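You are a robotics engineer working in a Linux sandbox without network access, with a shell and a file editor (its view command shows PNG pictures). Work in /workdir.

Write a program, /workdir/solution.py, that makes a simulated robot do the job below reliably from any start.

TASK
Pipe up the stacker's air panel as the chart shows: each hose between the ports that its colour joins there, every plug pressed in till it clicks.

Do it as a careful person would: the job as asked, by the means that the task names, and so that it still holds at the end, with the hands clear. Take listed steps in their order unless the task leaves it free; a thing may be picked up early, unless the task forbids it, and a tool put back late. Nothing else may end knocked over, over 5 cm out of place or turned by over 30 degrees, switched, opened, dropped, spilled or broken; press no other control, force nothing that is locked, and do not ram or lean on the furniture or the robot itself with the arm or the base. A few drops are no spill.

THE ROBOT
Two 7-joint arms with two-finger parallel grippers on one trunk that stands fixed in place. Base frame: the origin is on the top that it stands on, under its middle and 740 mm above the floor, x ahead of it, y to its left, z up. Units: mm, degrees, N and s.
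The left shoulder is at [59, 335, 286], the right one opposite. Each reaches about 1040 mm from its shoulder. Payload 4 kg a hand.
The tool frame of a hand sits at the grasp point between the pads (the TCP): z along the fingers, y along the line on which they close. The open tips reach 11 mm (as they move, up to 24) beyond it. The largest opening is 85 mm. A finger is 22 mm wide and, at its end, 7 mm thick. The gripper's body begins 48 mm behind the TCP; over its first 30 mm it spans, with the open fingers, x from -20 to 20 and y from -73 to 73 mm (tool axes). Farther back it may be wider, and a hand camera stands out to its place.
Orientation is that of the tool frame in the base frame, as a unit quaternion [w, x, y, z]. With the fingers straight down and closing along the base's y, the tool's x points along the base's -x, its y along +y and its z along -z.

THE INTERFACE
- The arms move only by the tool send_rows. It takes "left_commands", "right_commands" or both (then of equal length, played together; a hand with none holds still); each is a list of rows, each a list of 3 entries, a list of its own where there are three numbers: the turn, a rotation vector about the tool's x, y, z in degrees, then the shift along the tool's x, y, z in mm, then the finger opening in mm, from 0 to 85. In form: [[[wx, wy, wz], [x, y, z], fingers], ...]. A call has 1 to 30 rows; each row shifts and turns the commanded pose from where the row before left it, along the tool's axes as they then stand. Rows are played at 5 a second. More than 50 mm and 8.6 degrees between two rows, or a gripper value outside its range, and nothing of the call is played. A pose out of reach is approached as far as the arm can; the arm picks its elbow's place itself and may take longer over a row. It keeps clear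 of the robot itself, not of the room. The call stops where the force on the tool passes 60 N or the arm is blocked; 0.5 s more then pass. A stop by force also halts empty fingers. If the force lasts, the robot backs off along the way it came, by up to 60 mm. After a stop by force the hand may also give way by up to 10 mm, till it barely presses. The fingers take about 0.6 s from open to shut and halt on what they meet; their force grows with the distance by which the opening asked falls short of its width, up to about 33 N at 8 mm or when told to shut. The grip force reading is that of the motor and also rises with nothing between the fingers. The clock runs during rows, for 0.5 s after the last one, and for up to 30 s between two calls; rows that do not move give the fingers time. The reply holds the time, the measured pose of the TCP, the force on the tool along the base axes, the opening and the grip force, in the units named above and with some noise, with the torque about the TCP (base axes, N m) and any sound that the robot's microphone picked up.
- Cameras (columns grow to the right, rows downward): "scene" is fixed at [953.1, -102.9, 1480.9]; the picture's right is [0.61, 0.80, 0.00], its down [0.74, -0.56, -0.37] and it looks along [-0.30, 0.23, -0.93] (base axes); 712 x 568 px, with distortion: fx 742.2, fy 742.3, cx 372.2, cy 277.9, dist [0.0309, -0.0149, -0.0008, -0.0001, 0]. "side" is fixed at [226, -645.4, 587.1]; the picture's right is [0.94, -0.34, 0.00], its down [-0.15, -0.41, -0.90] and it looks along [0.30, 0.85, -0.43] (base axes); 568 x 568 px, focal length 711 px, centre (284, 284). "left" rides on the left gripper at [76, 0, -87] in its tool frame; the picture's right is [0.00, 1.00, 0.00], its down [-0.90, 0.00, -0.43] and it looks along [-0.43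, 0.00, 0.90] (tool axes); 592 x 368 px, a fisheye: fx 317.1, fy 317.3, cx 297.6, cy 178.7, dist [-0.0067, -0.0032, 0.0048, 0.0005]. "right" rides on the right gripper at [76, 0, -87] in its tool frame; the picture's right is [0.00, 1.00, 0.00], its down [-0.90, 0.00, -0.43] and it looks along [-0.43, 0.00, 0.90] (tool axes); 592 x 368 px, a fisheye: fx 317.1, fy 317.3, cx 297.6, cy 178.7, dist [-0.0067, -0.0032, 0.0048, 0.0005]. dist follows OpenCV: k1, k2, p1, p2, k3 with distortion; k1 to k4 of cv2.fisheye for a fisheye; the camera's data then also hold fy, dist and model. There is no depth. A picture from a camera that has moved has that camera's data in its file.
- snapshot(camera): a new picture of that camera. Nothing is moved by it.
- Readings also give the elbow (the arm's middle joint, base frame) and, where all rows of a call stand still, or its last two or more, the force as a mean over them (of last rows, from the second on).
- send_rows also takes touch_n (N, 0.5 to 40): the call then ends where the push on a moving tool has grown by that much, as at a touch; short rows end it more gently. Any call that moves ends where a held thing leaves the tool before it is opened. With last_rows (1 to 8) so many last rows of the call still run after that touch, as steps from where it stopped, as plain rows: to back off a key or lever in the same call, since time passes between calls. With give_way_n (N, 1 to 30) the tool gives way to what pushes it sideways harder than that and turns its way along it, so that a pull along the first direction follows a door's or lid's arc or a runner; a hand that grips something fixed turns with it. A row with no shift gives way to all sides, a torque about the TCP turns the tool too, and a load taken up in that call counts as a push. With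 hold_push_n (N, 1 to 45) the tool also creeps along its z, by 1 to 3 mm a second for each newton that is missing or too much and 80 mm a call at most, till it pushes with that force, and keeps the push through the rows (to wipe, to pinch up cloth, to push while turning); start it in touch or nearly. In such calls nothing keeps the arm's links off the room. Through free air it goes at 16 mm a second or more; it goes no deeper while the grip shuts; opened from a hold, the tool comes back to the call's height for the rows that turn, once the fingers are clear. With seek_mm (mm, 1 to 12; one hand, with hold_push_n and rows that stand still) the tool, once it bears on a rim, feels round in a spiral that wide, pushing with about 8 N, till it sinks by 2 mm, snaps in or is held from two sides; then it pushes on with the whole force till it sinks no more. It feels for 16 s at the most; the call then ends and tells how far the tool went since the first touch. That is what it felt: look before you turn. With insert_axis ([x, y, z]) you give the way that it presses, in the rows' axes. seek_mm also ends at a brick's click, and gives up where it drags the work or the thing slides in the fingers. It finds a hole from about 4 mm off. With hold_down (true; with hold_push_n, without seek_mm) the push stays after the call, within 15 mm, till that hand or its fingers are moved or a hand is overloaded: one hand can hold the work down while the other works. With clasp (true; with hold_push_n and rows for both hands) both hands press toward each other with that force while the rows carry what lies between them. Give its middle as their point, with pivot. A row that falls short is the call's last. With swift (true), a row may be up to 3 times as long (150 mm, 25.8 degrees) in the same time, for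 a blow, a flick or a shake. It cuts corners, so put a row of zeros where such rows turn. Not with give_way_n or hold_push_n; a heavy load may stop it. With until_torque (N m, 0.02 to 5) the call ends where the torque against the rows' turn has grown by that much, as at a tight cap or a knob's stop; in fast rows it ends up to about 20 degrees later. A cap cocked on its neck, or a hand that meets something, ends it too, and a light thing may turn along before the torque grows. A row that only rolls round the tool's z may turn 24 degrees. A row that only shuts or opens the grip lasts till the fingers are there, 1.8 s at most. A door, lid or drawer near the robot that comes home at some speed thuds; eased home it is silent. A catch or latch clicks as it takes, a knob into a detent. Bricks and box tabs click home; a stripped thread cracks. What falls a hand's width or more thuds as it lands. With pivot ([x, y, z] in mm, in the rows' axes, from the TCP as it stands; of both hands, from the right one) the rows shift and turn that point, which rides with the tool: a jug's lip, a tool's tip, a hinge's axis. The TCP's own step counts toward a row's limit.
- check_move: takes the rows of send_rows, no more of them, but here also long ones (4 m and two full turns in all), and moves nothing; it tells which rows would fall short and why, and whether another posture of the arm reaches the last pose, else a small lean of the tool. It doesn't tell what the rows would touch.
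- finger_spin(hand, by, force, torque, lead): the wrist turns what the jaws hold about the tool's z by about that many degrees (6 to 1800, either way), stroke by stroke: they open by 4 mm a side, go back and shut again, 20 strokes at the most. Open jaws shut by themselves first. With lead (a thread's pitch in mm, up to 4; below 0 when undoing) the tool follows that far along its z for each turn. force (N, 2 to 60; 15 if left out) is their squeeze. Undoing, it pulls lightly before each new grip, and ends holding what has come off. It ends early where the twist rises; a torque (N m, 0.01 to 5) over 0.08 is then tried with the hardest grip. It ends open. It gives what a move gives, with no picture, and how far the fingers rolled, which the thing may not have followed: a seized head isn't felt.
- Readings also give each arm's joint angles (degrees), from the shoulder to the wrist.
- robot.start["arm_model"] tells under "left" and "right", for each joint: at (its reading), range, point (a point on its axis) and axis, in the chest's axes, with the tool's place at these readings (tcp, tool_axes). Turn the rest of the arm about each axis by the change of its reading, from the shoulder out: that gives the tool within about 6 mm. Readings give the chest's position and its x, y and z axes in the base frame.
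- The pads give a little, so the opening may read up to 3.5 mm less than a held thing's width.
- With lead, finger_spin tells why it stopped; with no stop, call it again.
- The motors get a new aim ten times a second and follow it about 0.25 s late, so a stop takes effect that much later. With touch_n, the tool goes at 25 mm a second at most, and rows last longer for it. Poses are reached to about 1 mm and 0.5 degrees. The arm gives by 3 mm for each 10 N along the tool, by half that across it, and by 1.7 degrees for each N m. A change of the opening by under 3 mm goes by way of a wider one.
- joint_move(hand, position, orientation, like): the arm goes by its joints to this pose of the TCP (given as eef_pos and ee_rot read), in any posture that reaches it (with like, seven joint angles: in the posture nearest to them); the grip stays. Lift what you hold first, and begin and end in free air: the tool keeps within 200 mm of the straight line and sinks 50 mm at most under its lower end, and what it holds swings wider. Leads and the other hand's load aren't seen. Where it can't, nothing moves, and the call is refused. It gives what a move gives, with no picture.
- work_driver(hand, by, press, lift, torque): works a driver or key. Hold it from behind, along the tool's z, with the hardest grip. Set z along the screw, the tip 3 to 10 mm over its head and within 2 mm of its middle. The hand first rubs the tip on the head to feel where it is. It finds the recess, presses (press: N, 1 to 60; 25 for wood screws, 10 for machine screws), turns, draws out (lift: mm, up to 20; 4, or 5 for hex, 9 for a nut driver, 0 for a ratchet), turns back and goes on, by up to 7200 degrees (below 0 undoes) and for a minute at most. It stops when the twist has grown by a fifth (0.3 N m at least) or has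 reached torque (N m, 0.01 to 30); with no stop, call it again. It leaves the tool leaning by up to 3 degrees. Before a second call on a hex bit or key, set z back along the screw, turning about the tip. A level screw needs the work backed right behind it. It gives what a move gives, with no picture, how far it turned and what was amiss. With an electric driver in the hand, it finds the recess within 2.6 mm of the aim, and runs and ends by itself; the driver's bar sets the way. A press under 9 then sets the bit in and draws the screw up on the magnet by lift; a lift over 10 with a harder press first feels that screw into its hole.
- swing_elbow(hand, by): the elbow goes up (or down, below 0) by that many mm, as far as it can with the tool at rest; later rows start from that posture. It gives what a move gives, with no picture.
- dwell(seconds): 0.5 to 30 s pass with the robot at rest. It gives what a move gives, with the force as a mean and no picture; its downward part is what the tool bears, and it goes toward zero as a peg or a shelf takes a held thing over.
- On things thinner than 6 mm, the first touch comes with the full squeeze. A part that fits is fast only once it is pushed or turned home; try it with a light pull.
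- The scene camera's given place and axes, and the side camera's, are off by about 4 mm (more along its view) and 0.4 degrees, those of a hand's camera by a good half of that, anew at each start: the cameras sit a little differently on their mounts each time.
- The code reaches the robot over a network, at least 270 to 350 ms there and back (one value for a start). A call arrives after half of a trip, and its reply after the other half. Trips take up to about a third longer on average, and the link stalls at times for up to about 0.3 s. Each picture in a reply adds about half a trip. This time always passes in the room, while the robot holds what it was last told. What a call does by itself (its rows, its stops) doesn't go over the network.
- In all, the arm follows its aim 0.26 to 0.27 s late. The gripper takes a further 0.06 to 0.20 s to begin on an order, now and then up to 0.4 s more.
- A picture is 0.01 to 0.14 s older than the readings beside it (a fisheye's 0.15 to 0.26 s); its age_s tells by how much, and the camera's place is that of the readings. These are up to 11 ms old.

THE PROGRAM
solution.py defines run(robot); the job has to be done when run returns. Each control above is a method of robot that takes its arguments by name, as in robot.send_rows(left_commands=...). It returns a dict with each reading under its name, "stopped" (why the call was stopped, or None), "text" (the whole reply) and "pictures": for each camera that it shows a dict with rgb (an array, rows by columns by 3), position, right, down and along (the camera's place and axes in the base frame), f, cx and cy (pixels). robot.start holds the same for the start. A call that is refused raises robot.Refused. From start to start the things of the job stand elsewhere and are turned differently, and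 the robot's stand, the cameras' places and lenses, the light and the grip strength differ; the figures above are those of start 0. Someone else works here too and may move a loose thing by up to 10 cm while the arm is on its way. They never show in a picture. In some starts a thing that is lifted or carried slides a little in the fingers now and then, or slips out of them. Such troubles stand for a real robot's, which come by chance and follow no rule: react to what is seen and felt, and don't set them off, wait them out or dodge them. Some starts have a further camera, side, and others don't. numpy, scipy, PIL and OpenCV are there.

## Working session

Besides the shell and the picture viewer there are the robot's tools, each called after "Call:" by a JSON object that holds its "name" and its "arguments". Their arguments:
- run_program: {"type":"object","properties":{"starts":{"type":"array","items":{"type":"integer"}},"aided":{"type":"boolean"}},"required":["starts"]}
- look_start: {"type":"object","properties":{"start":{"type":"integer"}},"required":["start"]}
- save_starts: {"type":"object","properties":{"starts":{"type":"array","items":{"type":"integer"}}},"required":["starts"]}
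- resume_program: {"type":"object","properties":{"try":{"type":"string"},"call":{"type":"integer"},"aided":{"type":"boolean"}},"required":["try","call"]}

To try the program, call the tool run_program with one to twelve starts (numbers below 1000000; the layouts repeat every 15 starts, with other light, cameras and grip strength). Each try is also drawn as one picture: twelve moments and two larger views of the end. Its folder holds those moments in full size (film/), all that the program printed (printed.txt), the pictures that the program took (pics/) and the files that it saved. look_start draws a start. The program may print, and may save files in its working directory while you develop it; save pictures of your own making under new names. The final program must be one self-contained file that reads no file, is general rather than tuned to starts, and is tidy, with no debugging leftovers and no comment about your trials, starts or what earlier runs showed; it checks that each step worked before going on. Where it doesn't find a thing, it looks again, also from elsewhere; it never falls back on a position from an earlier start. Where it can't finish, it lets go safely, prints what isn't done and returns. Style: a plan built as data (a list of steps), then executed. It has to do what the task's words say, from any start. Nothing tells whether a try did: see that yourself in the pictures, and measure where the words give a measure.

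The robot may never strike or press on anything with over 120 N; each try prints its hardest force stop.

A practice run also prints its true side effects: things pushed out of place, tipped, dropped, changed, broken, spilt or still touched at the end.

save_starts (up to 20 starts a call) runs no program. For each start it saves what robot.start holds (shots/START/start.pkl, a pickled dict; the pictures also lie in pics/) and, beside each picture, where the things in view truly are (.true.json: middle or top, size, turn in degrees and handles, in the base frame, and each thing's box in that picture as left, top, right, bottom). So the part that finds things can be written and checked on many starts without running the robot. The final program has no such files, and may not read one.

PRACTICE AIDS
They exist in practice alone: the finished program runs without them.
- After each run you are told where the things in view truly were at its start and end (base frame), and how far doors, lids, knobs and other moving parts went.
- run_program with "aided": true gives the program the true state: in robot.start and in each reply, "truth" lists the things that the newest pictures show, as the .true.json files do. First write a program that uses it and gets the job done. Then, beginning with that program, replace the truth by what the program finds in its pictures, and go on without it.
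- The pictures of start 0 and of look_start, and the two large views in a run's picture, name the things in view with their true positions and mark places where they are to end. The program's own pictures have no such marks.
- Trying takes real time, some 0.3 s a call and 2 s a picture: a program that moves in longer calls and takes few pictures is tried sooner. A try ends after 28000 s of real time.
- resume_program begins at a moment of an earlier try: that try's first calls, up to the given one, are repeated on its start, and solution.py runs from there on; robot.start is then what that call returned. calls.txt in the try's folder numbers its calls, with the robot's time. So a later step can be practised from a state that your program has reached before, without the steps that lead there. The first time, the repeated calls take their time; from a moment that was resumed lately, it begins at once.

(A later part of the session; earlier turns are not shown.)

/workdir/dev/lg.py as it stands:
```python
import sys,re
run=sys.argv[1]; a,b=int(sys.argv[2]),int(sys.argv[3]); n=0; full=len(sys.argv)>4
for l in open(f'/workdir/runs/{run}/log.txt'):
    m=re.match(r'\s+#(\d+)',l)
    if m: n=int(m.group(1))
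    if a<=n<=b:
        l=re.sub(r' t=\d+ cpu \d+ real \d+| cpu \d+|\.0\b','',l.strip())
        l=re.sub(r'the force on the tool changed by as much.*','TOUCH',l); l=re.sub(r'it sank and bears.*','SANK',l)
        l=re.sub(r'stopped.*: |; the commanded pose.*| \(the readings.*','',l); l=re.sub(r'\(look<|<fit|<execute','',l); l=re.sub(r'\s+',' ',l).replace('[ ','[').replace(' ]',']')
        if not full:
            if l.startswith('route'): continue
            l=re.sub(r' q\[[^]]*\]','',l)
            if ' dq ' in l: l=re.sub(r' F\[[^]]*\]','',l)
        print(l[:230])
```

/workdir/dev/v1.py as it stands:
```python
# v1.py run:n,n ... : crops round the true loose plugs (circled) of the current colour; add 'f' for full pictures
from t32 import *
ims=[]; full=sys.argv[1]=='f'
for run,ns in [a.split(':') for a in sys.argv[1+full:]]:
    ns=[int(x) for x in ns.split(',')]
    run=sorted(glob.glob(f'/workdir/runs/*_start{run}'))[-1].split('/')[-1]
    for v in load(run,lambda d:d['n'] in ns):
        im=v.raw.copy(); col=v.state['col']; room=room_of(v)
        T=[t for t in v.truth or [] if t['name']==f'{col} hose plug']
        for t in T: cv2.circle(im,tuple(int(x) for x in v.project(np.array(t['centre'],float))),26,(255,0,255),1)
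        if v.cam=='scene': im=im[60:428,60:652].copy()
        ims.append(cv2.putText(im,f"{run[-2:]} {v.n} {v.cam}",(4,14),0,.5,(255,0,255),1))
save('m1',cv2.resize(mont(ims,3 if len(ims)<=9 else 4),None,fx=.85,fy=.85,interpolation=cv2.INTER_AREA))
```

View /workdir/dev/m1.png

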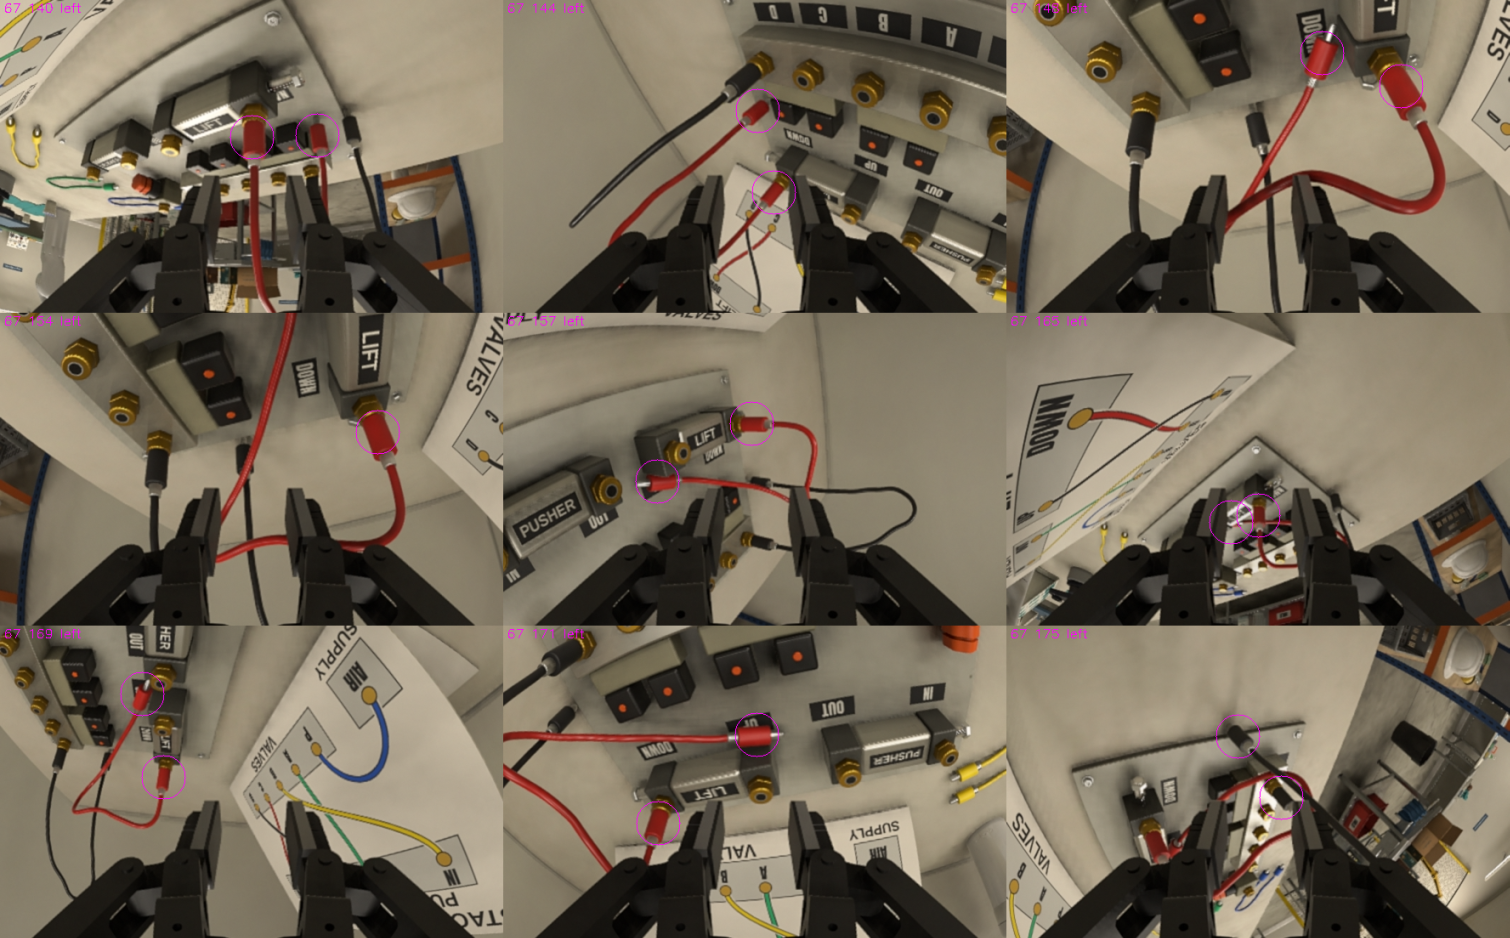

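```bash
cd /workdir/dev; python ops.py 015_start70 015_start71 015_start72 015_start62
```

```text
===== 015_start70
survey [658.6 319.2 0. ] 45.12280271014645 [-0.7 0
order [('black', 1), ('red', 2), ('black', 2), ('yellow', 2), ('green', 2), ('blue', 2)] {'black': ('D', 'red')}
survey [658.1 319.6 0. ] 44.98013101631428 [ 0.7 1
 firNone
#13 sta black c18 t-45 [241, 128, 8]  
#30 fir black c11 t45   -> D from 120 bend -102 turn(D 120,b-102,fin6) turn(D 120,b-74,fin11) S firNone
#54 sta red c38 t-45 [235, -35, 8]  
#73 fir red c14 t45   -> DOWN from -120 bend -102 turn(DOWN -120,b-102,fin8) turn(DOWN -175,b102,fin6) turn(DOWN -140,b67,fin6) turn(DOWN -140,b89,fin14) S
#136 sec red c31 t55 [159, 89, 18] f-94 -> C from 180 !!#143 the fingers closed to 5 mm, not on the red pl secNone
#146 shi red c35 t15 [159, 58, 8]   !!#154 the fingers closed to 0 mm, not on the red pl secNone
#162 shi red c85 t55 [156, 16, 12]   secNone
#185 shi red c14 t35 [60, 120, 30]   !!#192 the fingers closed to 0 mm, not on the red pl secNone
#198 shi red c41 t35 [64, 117, 25]   !!#203 the fingers closed to 0 mm, not on the red pl
#208 sec red c15 t45 [63, 99, 30] f177 -> C from -165
#208 shi red c16 t35 [63, 99, 30]   secNone
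#221 shi red c15 t35 [69, 122, 31]   secNone
#233 shi red c15 t35 [64, 122, 30]   secNone !!#245 no red plug can be taken as it lies secNone shiNone
#252 sec black c260 t45 [198, 72, 9] f-4 -> UP from 60 S
#273 fir yellowR c10 t55   -> IN from -150 bend 102 turn(IN -150,b102,fin2) !!#302 the other end of the yellow hose doesn't hang
#318 fir yellow c9 t45   -> IN from 45 bend -102 turn(IN 45,b-102,fin3) turn(IN 45,b-97,fin2) S
#347 sec yellow c3 t55 [-102, 87, 32] f-118 -> B from -135 !!#350 the yellow plug isn't where it was
#353 sec yellow c3 t45 [-119, 85, 31] f-135 -> B from -135 !!#361 carrying the yellow plug failed: stopped in r
#368 sec yellow c4 t45 [-100, 104, 33] f-119 -> B from -165 S POP#401
#404 fir green c47 t35   -> A from -135 bend -102 !!#410 the fingers met something on their way to the
#416 fir green c48 t55   -> OUT from 60 bend -102 !!#420 the fingers met something on their way to the
#426 fir green c51 t45   -> OUT from 60 bend -102
#426 sta green c41 t15 [-273, 45, 8]  
#439 fir green c39 t45   -> OUT from 60 bend -102 turn(OUT 60,b-102,fin20) !!#460 the other end of the green hose doesn't hang 
#468 fir green c43 t55   -> OUT from 60 bend -102 turn(OUT 60,b-102,fin20) !!#484 the other end of the green hose doesn't hang 
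#498 fir green c57 t45   -> OUT from 60 bend -102 turn(OUT 60,b-102,fin20) S
#532 sec green c56 t35 [-33, 142, 102] f48 -> A from -165 S
#559 fir blueR c11 t55   -> AIR from -150 bend 102 turn(AIR -150,b100,fin3) turn(AIR -150,b99,fin3) S
#589 sec blue c8 t55 [-124, -57, 35] f-150 -> P from -105 S secNone shiNone secNone !!#623 no yellow plug can be taken as it lies
#627 sec red c42 t35 [25, 243, 10] f98 -> C from -135 S secNone shiNone secNone !!#656 no yellow plug can be taken as it lies secNone shiNone secNone !!#667 no yellow plug can be taken as it lies !!#676 fit the yellow hose
===== 015_start71
survey [621.8 352.7 0. ] 44.918363025475315 [-2.1 
order [('black', 2), ('red', 2), ('yellow', 2), ('green', 2), ('blue', 2)] {}
 firNone
#17 sta black c7 t-15 [214, 167, 8]  
#29 fir black c5 t45   -> D from 150 bend -102 turn(D 150,b-112,fin2) turn(D 150,b-128,fin4) !!#61 the black plug isn't in D firNone
#74 sta black c15 t-15 [163, 18, 9]   !!#81 the fingers met something on their way to the firNone
#86 sta black c14 t-15 [76, -19, 43]  
#101 fir black c18 t35   -> D from 135 bend -102 turn(D 135,b-102,fin2) turn(D 135,b-96,fin2) S
#127 sec black c4 t55 [154, 51, 26] f105 -> UP from -165 S firNone
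#148 sta red c35 t-30 [256, 15, 8]   firNone
#163 sta red c25 t-15 [204, 221, 8]  
#179 fir red c27 t55   -> DOWN from 90 bend -102 !!#183 the red plug isn't where it was
#190 fir red c32 t35   -> DOWN from 60 bend -102 turn(DOWN 50,b102,fin17) turn(DOWN 50,b102,fin17) turn(DOWN 50,b102,fin18) S
#222 sec red c18 t65 [31, 183, 34] f90 -> C from -150 S
#246 fir yellow c10 t55   -> IN from -150 bend 102 turn(IN -140,b94,fin1) turn(IN -130,b84,fin1) turn(IN -120,b73,fin1) turn(IN -140,b93,fin2) turn(IN -140,b93,fin1) S
#288 sec yellow c2 t55 [-112, 98, 34] f-150 -> B from -150 S
#307 fir green c18 t55   -> A from -120 bend -102 !!#311 the fingers met something on their way to the
#317 fir green c21 t45   -> A from -120 bend -102 turn(A -140,b93,fin22) turn(A -140,b92,fin23) turn(A -140,b91,fin23) S
#346 sec green c40 t75 [0, -46, 34] f-120 -> OUT from 90 !!#369 the green plug isn't in OUT
#377 sec green c68 t45 [-11, 32, 48] f79 -> OUT from 60 !!#382 the green plug isn't where it was secNone
#382 shi green c73 t35 [-13, 36, 44]   !!#396 the fingers met something on their way to the secNone
#406 shi green c78 t35 [-12, 37, 45]   !!#411 the fingers met something on their way to the secNone
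#418 shi green c50 t55 [-6, 31, 50]   POP#426 secNone shiNone secNone !!#437 no green plug can be taken as it lies
#446 fir blue c6 t55   -> AIR from -150 bend 102 turn(AIR -150,b100,fin1) turn(AIR -150,b94,fin1) S
#474 sec blue c3 t55 [-131, -66, 26] f-150 -> P from -105 S firNone
#504 sta green c98 t35 [-48, 90, 21]   firNone
#525 sta green c54 t-45 [-225, 111, 8]   firNone
#550 sta greenR c60 t35 [-220, -12, 8]   !!#557 the right arm can't get there firNone
#566 sta green c54 t35 [-222, 59, 9]  
#585 fir green c48 t35   -> A from -120 bend -102 turn(A -120,b-102,fin30) turn(A -110,b-38,fin23) !!#610 the other end of the green hose doesn't hang 
#623 fir green c54 t65   -> OUT from 150 bend -102 turn(OUT 145,b-100,fin22) turn(OUT 145,b-100,fin21) turn(OUT 145,b-102,fin24) S secNone shiNone secNone !!#663 no green plug can be taken as it lies secNone shiNone secNone !!#667 no green plug can be taken as it lies secNone shiNone secNone !!#671 no green plug can be taken as it lies !!#676 fit the green hose
===== 015_start72
survey [656. 318.8 0. ] 44.804137042144426 [ 0.2 1
order [('black', 1), ('red', 2), ('black', 2), ('yellow', 2), ('green', 2), ('blue', 2)] {'black': ('D', 'red')}
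survey [656.8 317.6 0. ] 45.001359025615805 [-2.3 
 firNone
#13 sta black c17 t-15 [215, 134, 8]  
#27 fir black c14 t45   -> D from 120 bend -102 turn(D 120,b-98,fin6) turn(D 120,b-96,fin6) S firNone
#51 sta red c36 t-60 [264, -46, 8]   firNone
#75 sta red c46 t15 [24, -78, 7]   !!#80 the red plug isn't where it was firNone
#86 sta red c25 t-15 [24, -76, 8]  
#101 fir red c16 t55   -> DOWN from -120 bend -102 turn(DOWN 55,b-129,fin4) turn(DOWN 55,b-129,fin4) !!#130 the other end of the red hose doesn't hang fr !!#203 no loose red plug can be made out
#215 sec black c36 t35 [158, 9, 18] f90 -> UP from -165 S
#236 fir yellowR c10 t55   -> IN from -150 bend 102 turn(IN -150,b104,fin1) turn(IN -150,b106,fin2) S
#281 sec yellow c2 t55 [-106, 107, 34] f-150 -> B from -150 S
#306 fir green c22 t55   -> OUT from 120 bend 102 !!#311 the fingers met something on their way to the
#314 fir green c16 t55   -> A from -120 bend -102 !!#318 the fingers met something on their way to the
#321 fir green c20 t55   -> A from -120 bend -102
#321 sta green c15 t55 [-243, 111, 8]  
#334 fir green c13 t55   -> A from -120 bend -102 !!#337 the green plug isn't where it was
#339 fir green c17 t55   -> A from -120 bend -102 !!#343 the fingers met something on their way to the
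#348 fir green c20 t55   -> A from -120 bend -102
#348 sta green c16 t55 [-269, 149, 8]  
#362 fir green c27 t55   -> OUT from 120 bend 102 !!#368 the fingers met something on their way to the
#373 fir green c18 t55   -> A from -120 bend -102 !!#377 the fingers met something on their way to the
#385 fir blue c7 t55   -> P from 150 bend 102 turn(P 150,b102,fin2) turn(P 150,b100,fin1) S
#409 sec blue c3 t55 [-114, -63, 26] f-150 -> AIR from 165 S
#429 fir green c56 t45   -> A from -120 bend -102
#429 sta green c42 t-15 [-289, 53, 8]   firNone
#445 sta green c48 t-15 [-376, -88, 9]   !!#450 the fingers met something on their way to the
#453 fir green c49 t45   -> A from -120 bend -102 !!#457 the fingers met something on their way to the
#463 fir green c52 t45   -> A from -120 bend -102
#463 sta green c44 t15 [-364, -71, 8]   !!#469 the fingers met something on their way to the
#474 fir green c51 t45   -> A from -120 bend -102
#474 sta green c44 t15 [-365, -74, 8]   !!#477 the green plug isn't where it was
#479 fir green c51 t45   -> A from -120 bend -102 !!#482 the green plug isn't where it was
#486 fir green c59 t35   -> A from -120 bend -102 !!#488 the green plug isn't where it was !!#554 no loose red plug can be made out firNone
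#558 sta green c43 t-15 [-390, -86, 8]  
#574 fir green c44 t45   -> A from -120 bend -102 !!#579 the fingers met something on their way to the
#584 fir green c56 t45   -> A from -120 bend -102 !!#588 the fingers met something on their way to the firNone
#594 sta green c42 t-15 [-515, 32, 8]  
#607 fir green c52 t45   -> A from -120 bend -102 !!#616 the fingers met something on their way to the
#621 fir green c52 t45   -> A from -120 bend -102 !!#625 the fingers met something on their way to the firNone
#630 sta green c52 t55 [-564, -85, 8]   !!#636 the fingers met something on their way to the
#641 fir green c52 t45   -> A from -120 bend -102
#641 sta green c45 t15 [-555, -118, 8]  
#656 fir green c48 t45   -> A from -120 bend -102 turn(A -120,b-102,fin16) turn(OUT 105,b-53,fin31) turn(A -135,b-89,fin14) turn(A -135,b-106,fin24) S
#700 sec green c23 t55 [-84, 73, 36] f-165 -> OUT from 90 !!#710 the fingers closed to 0 mm, not on the green  firNone
#725 sta red c79 t-15 [-568, 140, 8]  
#737 fir red c42 t55   -> DOWN from 90 bend -102 turn(DOWN 70,b-83,fin37) turn(DOWN 70,b-83,fin37) turn(DOWN 70,b-84,fin36) S
#768 sec red c52 t65 [167, 132, 25] f-135 -> C from -120 S
#802 sec green c22 t55 [53, 151, 146] f110 -> OUT from 75 S !!#837 !! All hoses are in.
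===== 015_start62
survey [290.6 541.2 0. ] 90.04304852667538 [-1.7 1
order [('green', 2), ('yellow', 2), ('blue', 2), ('black', 2), ('red', 2)] {}
survey [290.3 540.7 0. ] 89.88890998194952 [-0.8 -

#15 fir green c9 t55   -> OUT from -15 bend -102 turn(OUT -15,b-105,fin1) turn(OUT -15,b-102,fin1) S
#41 sec green c2 t55 [-95, 85, 35] f-60 -> A from -30 S firNone
#61 sta yellowR c17 t15 [-310, 204, 8]  
#85 fir yellow c20 t55   -> B from -30 bend -102 !!#93 the fingers closed to 6 mm, not on the yellow
#100 fir yellow c19 t55   -> B from -15 bend -102 !!#105 the fingers closed to 6 mm, not on the yellow
#110 fir yellow c20 t55   -> B from -15 bend -102
#110 sta yellow c21 t55 [-301, 182, 8]  
#123 fir yellow c20 t55   -> B from -30 bend -102 !!#129 the fingers met something on their way to the
#134 fir yellow c28 t45   -> B from -15 bend -102 !!#138 the fingers met something on their way to the firNone
#145 sta yellow c24 t35 [-460, 183, 8]   firNone
#159 sta yellow c31 t55 [-482, 123, 10]   !!#166 the fingers met something on their way to the
#175 fir yellow c19 t55   -> B from -30 bend -102 !!#180 the fingers met something on their way to the
#185 fir blue c8 t55   -> AIR from -150 bend 102 turn(AIR -160,b113,fin1) turn(AIR -170,b123,fin1) turn(AIR -180,b132,fin1) turn(AIR -180,b112,fin1) S
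#229 sec blue c2 t55 [-134, -67, 26] f-165 -> P from -105 S
#248 fir black c20 t35   -> D from -90 bend 102 turn(D -75,b98,fin4) turn(D -75,b98,fin4) !!#269 the other end of the black hose doesn't hang 
#280 fir black c16 t55   -> D from 90 bend -102 turn(D 90,b-102,fin10) !!#298 the other end of the black hose doesn't hang  firNone
#312 sta black c13 t-15 [389, 127, 8]  
#328 fir black c20 t45   -> D from -45 bend 102 turn(D -45,b102,fin1) turn(D -110,b167,fin1) turn(D -110,b105,fin8) S
#359 sec black c9 t55 [169, -6, 26] f-90 -> UP from 30 S
#378 fir red c20 t35   -> DOWN from 30 bend -102 turn(DOWN 30,b-100,fin2) turn(DOWN 30,b-102,fin3) S
#408 sec red c8 t55 [120, 78, 35] f-45 -> C from -105 S
#433 fir yellow c65 t35   -> B from -45 bend -102
#433 sta yellow c62 t35 [-502, 124, 8]  
#447 fir yellow c62 t55   -> B from -45 bend -102 turn(B -45,b-102,fin17) !!#465 the other end of the yellow hose doesn't hang
#480 fir yellow c62 t55   -> B from -30 bend -102 turn(B -30,b-102,fin11) !!#498 the other end of the yellow hose doesn't hang
#509 fir yellow c64 t65   -> B from -45 bend -102 turn(B -45,b-102,fin17) S
#538 sec yellow c53 t35 [6, -21, 50] f-85 -> IN from -135 S !!#563 !! All hoses are in.
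```

```bash
cd /workdir/dev; cat src/30_room.py src/05_things.py
```

```text
# ---------------------------------------------------------------- hoses, and what must not be hit

@dataclass(eq=False)
class Plug:
    """A plug by the middle of its sleeve and its axis toward the nipple."""
    colour: str
    middle: np.ndarray
    axis: np.ndarray
    match: float = 0.0      # how well it explains the pictures, about 1 at best
    port: str = None        # where it is seated
    tugged: bool = False    # whether a pull may have unlatched it there
    views: list = ()        # the hand pictures that it was measured in, the newest last
    misfit: float = 0.0     # of its edges in these
    agreed: bool = False    # whether each of them bears it out
    flat: bool = False      # whether it was measured as lying flat

    def at(self, along):
        return self.middle + np.multiply.outer(along, self.axis)

    @property
    def lying(self):
        return abs(self.axis[2]) < 0.6

    def frames(self, rolls):
        """Poses with z toward the nipple: x is up at roll 0 if it lies, or at that compass angle if it stands."""
        R = frame(self.axis, UP if self.lying else [1, 0, 0]) @ spin(UP, -np.asarray(rolls, float))
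        return Pose(np.broadcast_to(self.middle, R.shape[:-1]), R)


GUESSED = 0.5       # the match of a plug that is only expected to be somewhere
CLEAR_MATCH = 0.62  # and that of one that isn't in doubt


def apart(plugs, gap=14.0):
    """These plugs without those that are about where an earlier one is."""
    kept = []
    for plug in plugs:
        if all(norm(plug.middle - other.middle) > gap for other in kept):
            kept.append(plug)
    return kept


def hose_curves(a, b, sways, count=48):
    """Points along a hose from plug a to plug b; each sway shifts the two handles of its curve."""
    t = np.linspace(0, 1, count)[:, None]
    near, far = 3 * t * (1 - t) ** 2, 3 * t * t * (1 - t)
    back = -SLEEVE_HALF - FERRULE_LENGTH
    chord = ((1 - t) ** 3 + near) * a.at(back) + (far + t ** 3) * b.at(back)
    chord = chord + near * sways[:, None, 0] + far * sways[:, None, 1]
    rise = -near * a.axis - far * b.axis
    handle = np.full((len(sways), 1, 1), 200.0)
    for _ in range(4):
        length = norm(np.diff(chord + handle * rise, axis=1)).sum(1)
        handle = np.clip(handle + (HOSE_LENGTH - length[:, None, None]) / 1.4, 20, 300)
    return np.maximum(chord + handle * rise, [-np.inf, -np.inf, HOSE_RADIUS])


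@dataclass
class Hose:
    colour: str
    plugs: list = field(default_factory=list)
    ports: list = ()  # those that it is to join
    sway: np.ndarray = field(default_factory=lambda: np.zeros((2, 3)))

    @property
    def seated(self):
        return [plug for plug in self.plugs if plug.port]

    @property
    def loose(self):
        return [plug for plug in self.plugs if not plug.port]

    @property
    def fitted(self):
        return sum(not plug.tugged for plug in self.seated) == 2

    def other(self, plug):
        return next((p for p in self.plugs if p is not plug), None)

    def side(self, plug):
        """1 if the hose turns right as it leaves this lying plug, seen from the nipple and from above; else 0."""
        return int(len(self.plugs) == 2 and plug.frames(0).local(self.other(plug).middle)[1] < 0)

    def curve(self):
        """Points along it; only up from its port if it has one and the other plug is unknown."""
        if len(self.plugs) == 2:
            return hose_curves(*self.plugs, self.sway[None])[0]
        return self.seated[0].at(-np.arange(22, 180, 8)) if self.seated else np.zeros((0, 3))

    def beads(self, but=None):
        """Rows of (x, y, z, stiffness, berth) that outline it, leaving out one plug and the hose next to that.

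        The berth is the room to leave round a hose that is plugged in, and below zero for other beads.
        """
        curve = self.curve()
        stiffness, kept, rows = np.ones(len(curve)), np.ones(len(curve), bool), []
        berth = np.full(len(curve), -1.0 if not self.seated else 0.0 if but else 20.0 if len(self.plugs) == 2 else 90.0)
        for plug in self.plugs:
            away = norm(curve - plug.middle)
            if plug is but:
                kept &= away > 60
                continue
            firm = 8.0 if plug.port else 3.0
            along, angle = grid([-19, -10, -3, 4, 11], np.arange(0, 360, 60))
            ring = (heading(angle) * np.where(along < -SLEEVE_HALF, 2, 5)[:, None]) @ plug.frames(0).R.T
            rows.append(np.hstack([plug.at(along) + ring, np.tile([firm, -1.0], (len(ring), 1))]))
            stiffness = np.maximum(stiffness, firm * ramp(away, 75, 20))
            berth *= 0.3 + 0.7 * ramp(away, 40, 150)
            if self.seated and not but and plug.views and plug.match < CLEAR_MATCH:
                rows.append(Hose(self.colour, self.seated).beads())
        return np.concatenate(rows + [np.column_stack([curve, stiffness, berth])[kept], np.zeros((0, 5))])


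class Cloud:
    """Beads as thick as a hose, and the cost of coming near them."""

    def __init__(self, *beads):
        self.beads = np.concatenate([[[0, 0, -1e3, 0, 0]], *beads])
        self.tree = cKDTree(self.beads[:, :3])
        self.arches = np.float32(self.beads[self.beads[:, 4] >= 0][::2])

    def cost(self, points, radii, wanted):
        """For sets of spheres along the last axis: about 1 for a touch of a soft hose."""
        far = np.max(radii) + wanted + HOSE_RADIUS
        gap, index = np.full(points.shape[:-1], np.inf), np.zeros(points.shape[:-1], int)
        if len(self.beads) > 1:
            near = ((points > self.beads[1:, :3].min(0) - far) & (points < self.beads[1:, :3].max(0) + far)).all(-1)
            gap[near], index[near] = self.tree.query(points[near], distance_upper_bound=far)
        return (self.beads[index % len(self.beads), 3] * shortfall(gap - radii - HOSE_RADIUS, wanted)).max(-1)

    def hurdle(self, a, b):
        """The height of the plugged-in hoses that stand across the line between two places."""
        flat = np.array([1, 1, 0])
        return self.arches[capsule_gap(self.arches[:, :3] * flat, a * flat, b * flat, 10) < 0, 2].max(initial=0)

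    def clearance(self, tools):
        """How far the hand's hull stays outside the berths of the hoses that are plugged in."""
        normals = np.float32(HAND_HULL[:, :3] @ transposed(tools.R))
        offsets = np.float32(HAND_HULL[:, 3] - apply(normals, tools.p))
        return ((normals @ self.arches[:, :3].T + offsets[..., None]).max(-2) - self.arches[:, 4]).min(-1)


def snag_cost(clearance):
    """A hose that the hand only brushes slides off again; one that gets deep in may catch and pull its plugs out."""
    return np.maximum(0, -clearance / 16) ** 3


def shortfall(gap, wanted):
    """Zero for a gap as wide as wanted, one for a touch, and more beyond."""
    return np.maximum(0, 1 - gap / wanted) ** 2


def capsule_gap(points, a, b, radius):
    share = np.clip((points - a) @ (b - a) / ((b - a) @ (b - a)), 0, 1)
    return norm(points - a - share[..., None] * (b - a)) - radius


class Room:
    """All that is known of the surroundings, with distances to it."""

    def __init__(self):
        self.panel = None
        self.chart = None
        self.hoses = {colour: Hose(colour) for colour in COLOURS}
        self.robot = []  # capsules of the mast, the arms' feet and the resting arm
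        self.area = None  # the hull round the panel and the hoses: the bench is free of other things there

    def claim(self, points):
        """Adds these places to the work area."""
        known = [] if self.area is None else [self.area.points[self.area.vertices]]
        self.area = ConvexHull(np.concatenate(known + [np.reshape(points, (-1, 3))[:, :2]]))

    def outside(self, points):
        """How far these places are outside the work area."""
        if self.area is None:
            return np.full(points.shape[:-1], np.inf)
        return (points[..., :2] @ self.area.equations[:, :2].T + self.area.equations[:, 2]).max(-1)

    def port(self, name):
        return self.panel.points(PORTS[name])

    def seated(self, colour, port):
        """The plug as it sits in this port."""
        return Plug(colour, self.port(port) + SLEEVE_HALF * UP, -UP, 1.0, port)

    def cloud(self, but=None):
        """All hoses but the one of this colour."""
        return Cloud(*(hose.beads() for hose in self.hoses.values() if hose.colour != but))

    def edge_gap(self, points):
        """How far these places are inside the bench's front edge."""
        return self.panel.local(points)[..., 1] - BENCH_EDGE

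    def may_hold_plug(self, points):
        """Whether these places are on or over the bench, within reach and not inside anything."""
        inside = (self.edge_gap(points) > -40) & (self.panel.local(points)[..., :2].max(-1) < WALL_DISTANCE)
        free = (self.bench_gap(points + 8 * UP) > 4) & (self.chart is None or self.chart_gap(points) > 0)
        return inside & free & (norm(points) < 1200)

    def bench_gap(self, points):
        """Distances to the bench top and the panel."""
        gap = points[..., 2].copy()
        if self.panel is not None:
            near = (gap < 130) & (norm(points[..., :2] - self.panel.points(PANEL_MIDDLE)[:2]) < 300)
            x, y, z = self.panel.local(points[near]).astype(np.float32).T[..., None]
            b, ports = np.float32(PANEL_BLOCKS.T), np.float32(list(PORTS.values())).T
            flat = np.hypot(np.maximum(0, np.maximum(b[0] - x, x - b[1])), np.maximum(0, np.maximum(b[2] - y, y - b[3])))
            flat = np.hstack([flat, np.maximum(0, np.hypot(x - ports[0], y - ports[1]) - 9)])
            over = z - np.append(b[4], ports[2])
            gap[near] = np.minimum(gap[near], np.where(flat > 0, np.hypot(flat, np.maximum(over, 0)), over).min(-1))
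        return gap

    def ground(self, points):
        """The height of whatever is under a plug that stands at these places."""
        x, y, _ = np.moveaxis(self.panel.local(points), -1, 0)[..., None]
        b = PANEL_BLOCKS.T
        return (b[4] * ((x > b[0] - 4) & (x < b[1] + 4) & (y > b[2] - 4) & (y < b[3] + 4))).max(-1)

    def chart_gap(self, points):
        """Distances to the chart's easel; until it is found, to all places where it could stand."""
        if self.chart is not None:
            foot, half = self.chart, CHART_HALF_WIDTH
        else:
            foot, half = Pose(self.panel.points([0, 225, 0]), self.panel.R), 340
        x, y, z = np.moveaxis(foot.local(points), -1, 0)
        faces = np.stack([np.maximum(z * np.cos(CHART_SLOPE) - y * np.sin(CHART_SLOPE), z - CHART_HEIGHT),
                          np.abs(x) - half, y - CHART_DEPTH], -1)
        return norm(np.maximum(faces, 0)) + np.minimum(faces.max(-1), 0)

    def far_gap(self, points):
        """Distances to the things that are to be given a wide berth."""
        gaps = [capsule_gap(points, *capsule) for capsule in self.robot]
        if self.panel is not None:
            gaps += [self.chart_gap(points), WALL_DISTANCE - self.panel.local(points)[..., :2].max(-1)]
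        return np.min(gaps, 0)


# ---------------------------------------------------------------- the things of the job

# The panel's frame lies on the bench under port B: x runs along the valve row from
# P to D and y from that row toward the cylinders.  A port is given by its mouth.
PORTS = {
    "AIR": (-170.0, 0.0, 62.5), "P": (-90.0, 0.0, 48.5), "A": (-45.0, 0.0, 48.5), "B": (0.0, 0.0, 48.5),
    "C": (45.0, 0.0, 48.5), "D": (90.0, 0.0, 48.5), "IN": (-155.0, 150.0, 58.5), "OUT": (-65.0, 150.0, 58.5),
    "UP": (5.0, 150.0, 58.5), "DOWN": (95.0, 150.0, 58.5)}
BENCH_EDGE, WALL_DISTANCE = -165.0, 490.0  # the edge in front of the valve row; the walls behind and right of B
PANEL_MIDDLE = np.array([-35.0, 75.0, 45.0])
PANEL_BLOCKS = np.array([  # x from, x to, y from, y to, top
    (-212, 142, -58, 208, 6), (-111, 111, -21, 21, 35), (-62, 92, 21, 75, 38), (-193, -151, -21, 73, 49),
    (-173, -55, 132, 168, 45), (-11, 107, 132, 168, 45), (-200, 134, 143, 157, 33)], float)

# The chart's frame lies on the bench under the middle of its lower edge, x to the right.
# Its dots are given to the right and up its leaning face.
CHART_DOTS = {
    "AIR": (-159, 70), "P": (-68, 70), "A": (-17, 70), "B": (34, 70), "C": (85, 70), "D": (136, 70),
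    "IN": (-140, 216), "OUT": (-39, 216), "UP": (40, 216), "DOWN": (141, 216)}
CHART_HALF_WIDTH, CHART_DEPTH, CHART_HEIGHT, CHART_SLOPE = 210.0, 195.0, 266.0, np.radians(61)
CHART_FACE = np.array([[1, 0, 0], [0, np.cos(CHART_SLOPE), np.sin(CHART_SLOPE)]])

COLOURS = ("blue", "green", "yellow", "red", "black")

# A plug is given by the middle of its coloured sleeve and its axis toward the nipple.
SLEEVE_RADIUS, SLEEVE_HALF = 8.0, 13.0
NIPPLE_LENGTH, FERRULE_LENGTH = 12.0, 9.0
HOSE_RADIUS, HOSE_LENGTH = 3.0, 380.0
ARCH_SPAN = 73.0  # how far beside a seated plug the hose sets its other plug down
```

```bash
cd /workdir/dev; export OMP_NUM_THREADS=1 OPENBLAS_NUM_THREADS=1; python lg.py 015_start72 300 345 | cut -c1-200; grep -n "look left refresh" /workdir/runs/015_start72/log.txt | sed -n 1,60p | cut -c1-30 | tr '\n' ' '
```

```text
#300 l rows 7 touch=7 p[642.1 267.8 134.4] F[0. -0.4 0.2] w31.9
miss [-0.5 1.9 -2.4] 0.3deg
#301 look left press_in<seat_second) true [([442, 315, 69], -19, 1), ([657, 319, 59], -12, 0)]
#302 look scene (scene<seat_second) true [([442, 315, 69], -19, 1), ([657, 319, 59], -12, 0)]
== fit green 2
refresh
#303 l dq 0 p[466.3 128.6 119.9] w31.9
#304 look left look_at<look_anew) true [([458, 155, 8], 145, 90), ([445, 168, 8], 137, 90)]
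refresh [454.7 153.5 10.4] ax[54 83 -11] m0.94 v2 err[-2.5 -0.2 2.2] tilt 84/90
#305 l dq 2 p[424. 134.4 80.7] w31.9
#306 look left look_at<look_anew) true [([458, 155, 8], 145, 90), ([445, 168, 8], 136, 90)]
refresh [455. 154. 8.5] ax[56 83 -1] m0.99 v3f err[-2.1 0.2 0.5] tilt 89/90
first_plug green left cost 22.1 tilt 55 plug [-258.3 27. 8.5] x-from 11 -> OUT from 120 bend 102 top 134
#307 l dq 3 p[467. -174.3 219.4] w31.9
#308 l dq 1 p[414. 93.9 65.3] w31.9
#309 look left refresh<g) true [([457, 156, 8], 145, 90), ([444, 168, 8], 136, 90)]
refresh [455.4 153.7 8.4] ax[55 83 0] m0.96 v3f err[-0.7 -1.1 0.4] tilt 90/90 | [442.7 165.8 8.1] ax[69 72 0] m0.41 v1f err[-0.2 -1.1 0.1] tilt 90/90
#310 l rows 6 touch=12 p[435.6 125. 36.9] F[0.9 -0.2 -0.1] w23.3
#311 l rows 6 touch=10 p[444.8 137.2 29.2] F[-1.1 0.2 2.4] w23.3 TOUCH
miss [-1.5 -2.6 5.4] 0.5deg
!! fit the green hose: the fingers met something on their way to the green plug
#312 l rows 1 p[443.4 137.4 29.1] F[0.7 -0.1 3.2] w32.4
#313 l rows 7 touch=7 p[411.9 88.8 67.3] F[0.4 -0.9 -0.4] w32.4
miss [0. -0.3 -1.5] 0.4deg
== fit green 2
#314 look left refresh<g) true [([445, 187, 8], 156, 90), ([424, 205, 8], 147, 90)]
refresh [444.4 184.3 7.9] ax[41 91 -1] m0.85 v1f err[-0. -1.3 -0.1] tilt 89/90 | [422.4 203.2 7.9] ax[53 85 -1] m0.84 v1f err[-0.8 -0.5 -0.1] tilt 89/90
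first_plug green left cost 16 tilt 55 plug [-246.6 84.8 7.9] x-from 13 -> A from -120 bend -102 top 133
#315 l dq 2 p[383.8 141.2 64.5] w32.4
#316 look left refresh<g) true [([440, 200, 8], 157, 90), ([423, 206, 8], 146, 90)]
refresh [422.1 203.3 8.] ax[54 84 0] m0.72 v1f err[-0.1 -1.5 -0.] tilt 90/90
#317 l rows 6 touch=12 p[404.9 173.8 36.4] F[-0.5 -1.2 0.3] w23.3
#318 l rows 6 touch=10 p[409.4 185.2 30.3] F[-0.5 0.2 3.5] w23.3 TOUCH
miss [-3.8 -4.2 6.8] 0.5deg
!! fit the green hose: the fingers met something on their way to the green plug
#319 l rows 1 p[409. 185.2 29.8] F[0.3 0.2 3.2] w32.4
#320 l rows 7 touch=7 p[377.8 135.1 67.6] F[0.2 0.6 -1.3] w32.4
miss [-0.4 -1.8 -2.4] 0.3deg
== fit green 2
#321 look left refresh<g) true [([422, 217, 8], 169, 90), ([407, 227, 8], 157, 90)]
refresh [422. 214. 8.] ax[19 98 0] m0.66 v1f err[0.3 -1.5 0.] tilt 90/90 | [406.2 224.2 8.] ax[39 92 -1] m0.62 v1f err[-0.2 -1.4 -0.1] tilt 90/90
first_plug green left cost 20.2 tilt 55 plug [-243.2 111.2 8.] x-from 22 -> A from -120 bend -102 top 133
staging green left cost 14.7 tilt 55 plug [-243.2 111.2 8.] x-from 22 grip [17. 0. -54.6] -> [-264.4 174.8 8.] dir 45
#322 l dq 1 p[363. 121.6 65.6] w32.4
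#323 look left refresh<g) true [([422, 217, 8], 168, 90), ([407, 227, 8], 157, 90)]
refresh [422.2 214.5 7.9] ax[21 98 -1] m0.64 v1f err[0.6 -1. -0.1] tilt 90/90 | [406.2 224.3 7.9] ax[37 93 -1] m0.56 v1f err[-0.2 -1.3 -0.1] tilt 90/90
#324 l rows 6 touch=12 p[378.6 157.8 38.4] F[0.5 0.2 0.2] w32.4
#325 l rows 6 touch=6 p[385.3 173.6 24.9] F[0.5 -0.4 -0.4] w32.4
#326 l rows 1 p[385.4 173.5 25.] F[-0. 0. 0.] w4.6
#327 l rows 27 p[346.8 199.3 38.6] F[0. 0.2 0.] w4.6
#328 l rows 4 touch=5 p[346.8 199.5 24.3] F[0.7 -0.7 -0.7] w4.6
#329 l rows 1 p[346.6 199.8 24.3] F[0.1 0. -0.3] w47.4
#330 l rows 7 touch=7 p[344.7 141.6 65.5] F[0.3 -0.4 0.3] w47.4
miss [-1.8 -0.5 1.6] 0.1deg
#331 look left refresh<g) true [([401, 218, 8], -57, 90), ([352, 252, 9], -12, 87)]
refresh [351.6 248.7 10.9] ax[23 97 -13] m0.84 v1 err[-0.1 -1.8 1.7] tilt 83/87 | [399.4 217.3 8.1] ax[84 54 0] m0.82 v1f err[-0.4 0.1 0.1] tilt 90/90
#332 l dq 2 p[350.3 162.3 110.4] w47.4
#333 l dq 3 p[378.7 197.5 79.9] w47.4
#334 look left look_at<look_anew) true [([400, 228, 9], -34, 92), ([360, 245, 8], 0, 90)]
refresh [360. 242.7 8.1] ax[0 100 0] m0.85 v1f err[0. -0.8 0.1] tilt 90/90 | [399.3 225.8 8.1] ax[56 83 1] m0.83 v1f err[0.1 -0.9 -0.9] tilt 89/92
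first_plug green left cost 13.2 tilt 55 plug [-262.8 156.8 8.1] x-from -135 -> A from -120 bend -102 top 133
#335 l rows 1 p[378.7 197.6 79.6] F[-0.1 -0.1 -0.1] w31.8
#336 l dq 0 p[359.9 197.5 87.5] w31.8
#337 look left refresh<g) true [([393, 224, 8], -44, 90), ([355, 240, 9], -10, 87)]
refresh [357. 240.9 4.9] ax[19 84 51] m0.77 v2 err[2.3 2.1 -3.3] tilt 59/87
!! fit the green hose: the green plug isn't where it was
== fit green 2
refresh [354.9 238. 8.2] ax[21 98 0] m0.73 v1f err[0.2 -0.6 -0.8] tilt 90/87
#338 l dq 0 p[442.5 185.8 101.6] w31.8
#339 look left look_at<look_anew) true [([394, 222, 9], -41, 95), ([361, 237, 8], -6, 90)]
refresh [357. 236.3 7.4] ax[18 98 4] m0.92 v2f err[-3.8 0.8 -0.6] tilt 88/90 | [392.3 220.1 7.9] ax[61 79 1] m0.74 v1f err[-0.8 -0.7 -1.1] tilt 90/95
first_plug green left cost 17 tilt 55 plug [-269.5 154.5 7.4] x-from -145 -> A from -120 bend -102 top 132
#340 l dq 0 p[343.4 161.7 59.6] w31.8
#341 look left refresh<g) true [([381, 210, 9], -67, 94), ([359, 237, 8], -34, 90)]
refresh [357. 236.3 7.4] ax[18 98 4] m0.92 v3f err[-1.8 0.8 -0.6] tilt 88/90 | [380.5 209.3 8.1] ax[90 44 0] m0.55 v1f err[0.8 -0.1 -0.9] tilt 90/94
#342 l rows 6 touch=12 p[350.7 201. 36.7] F[-1.6 -0.8 5.9] w22.6
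miss [0.1 -0.2 2.7] 0.5deg
#343 l rows 6 touch=10 p[352.2 212.3 31.5] F[-0.5 0.6 0.2] w22.8 TOUCH
miss [-1.8 -7.1 9.3] 1.0deg
!! fit the green hose: the fingers met something on their way to the green plug
#344 l rows 1 p[352.1 212.1 31.5] F[-0.3 0.1 -0.] w31.7
#345 l rows 7 touch=7 p[341.4 152.9 70.] F[1. -0.4 -0.5] w31.7
miss [0. -0.7 1.6] 0.0deg
== fit green 2
```

```bash
cd /workdir/dev; export OMP_NUM_THREADS=1 OPENBLAS_NUM_THREADS=1; python v1.py 72:304,306,309,314,316,321,331,337,341
```

```text
(no output)
```

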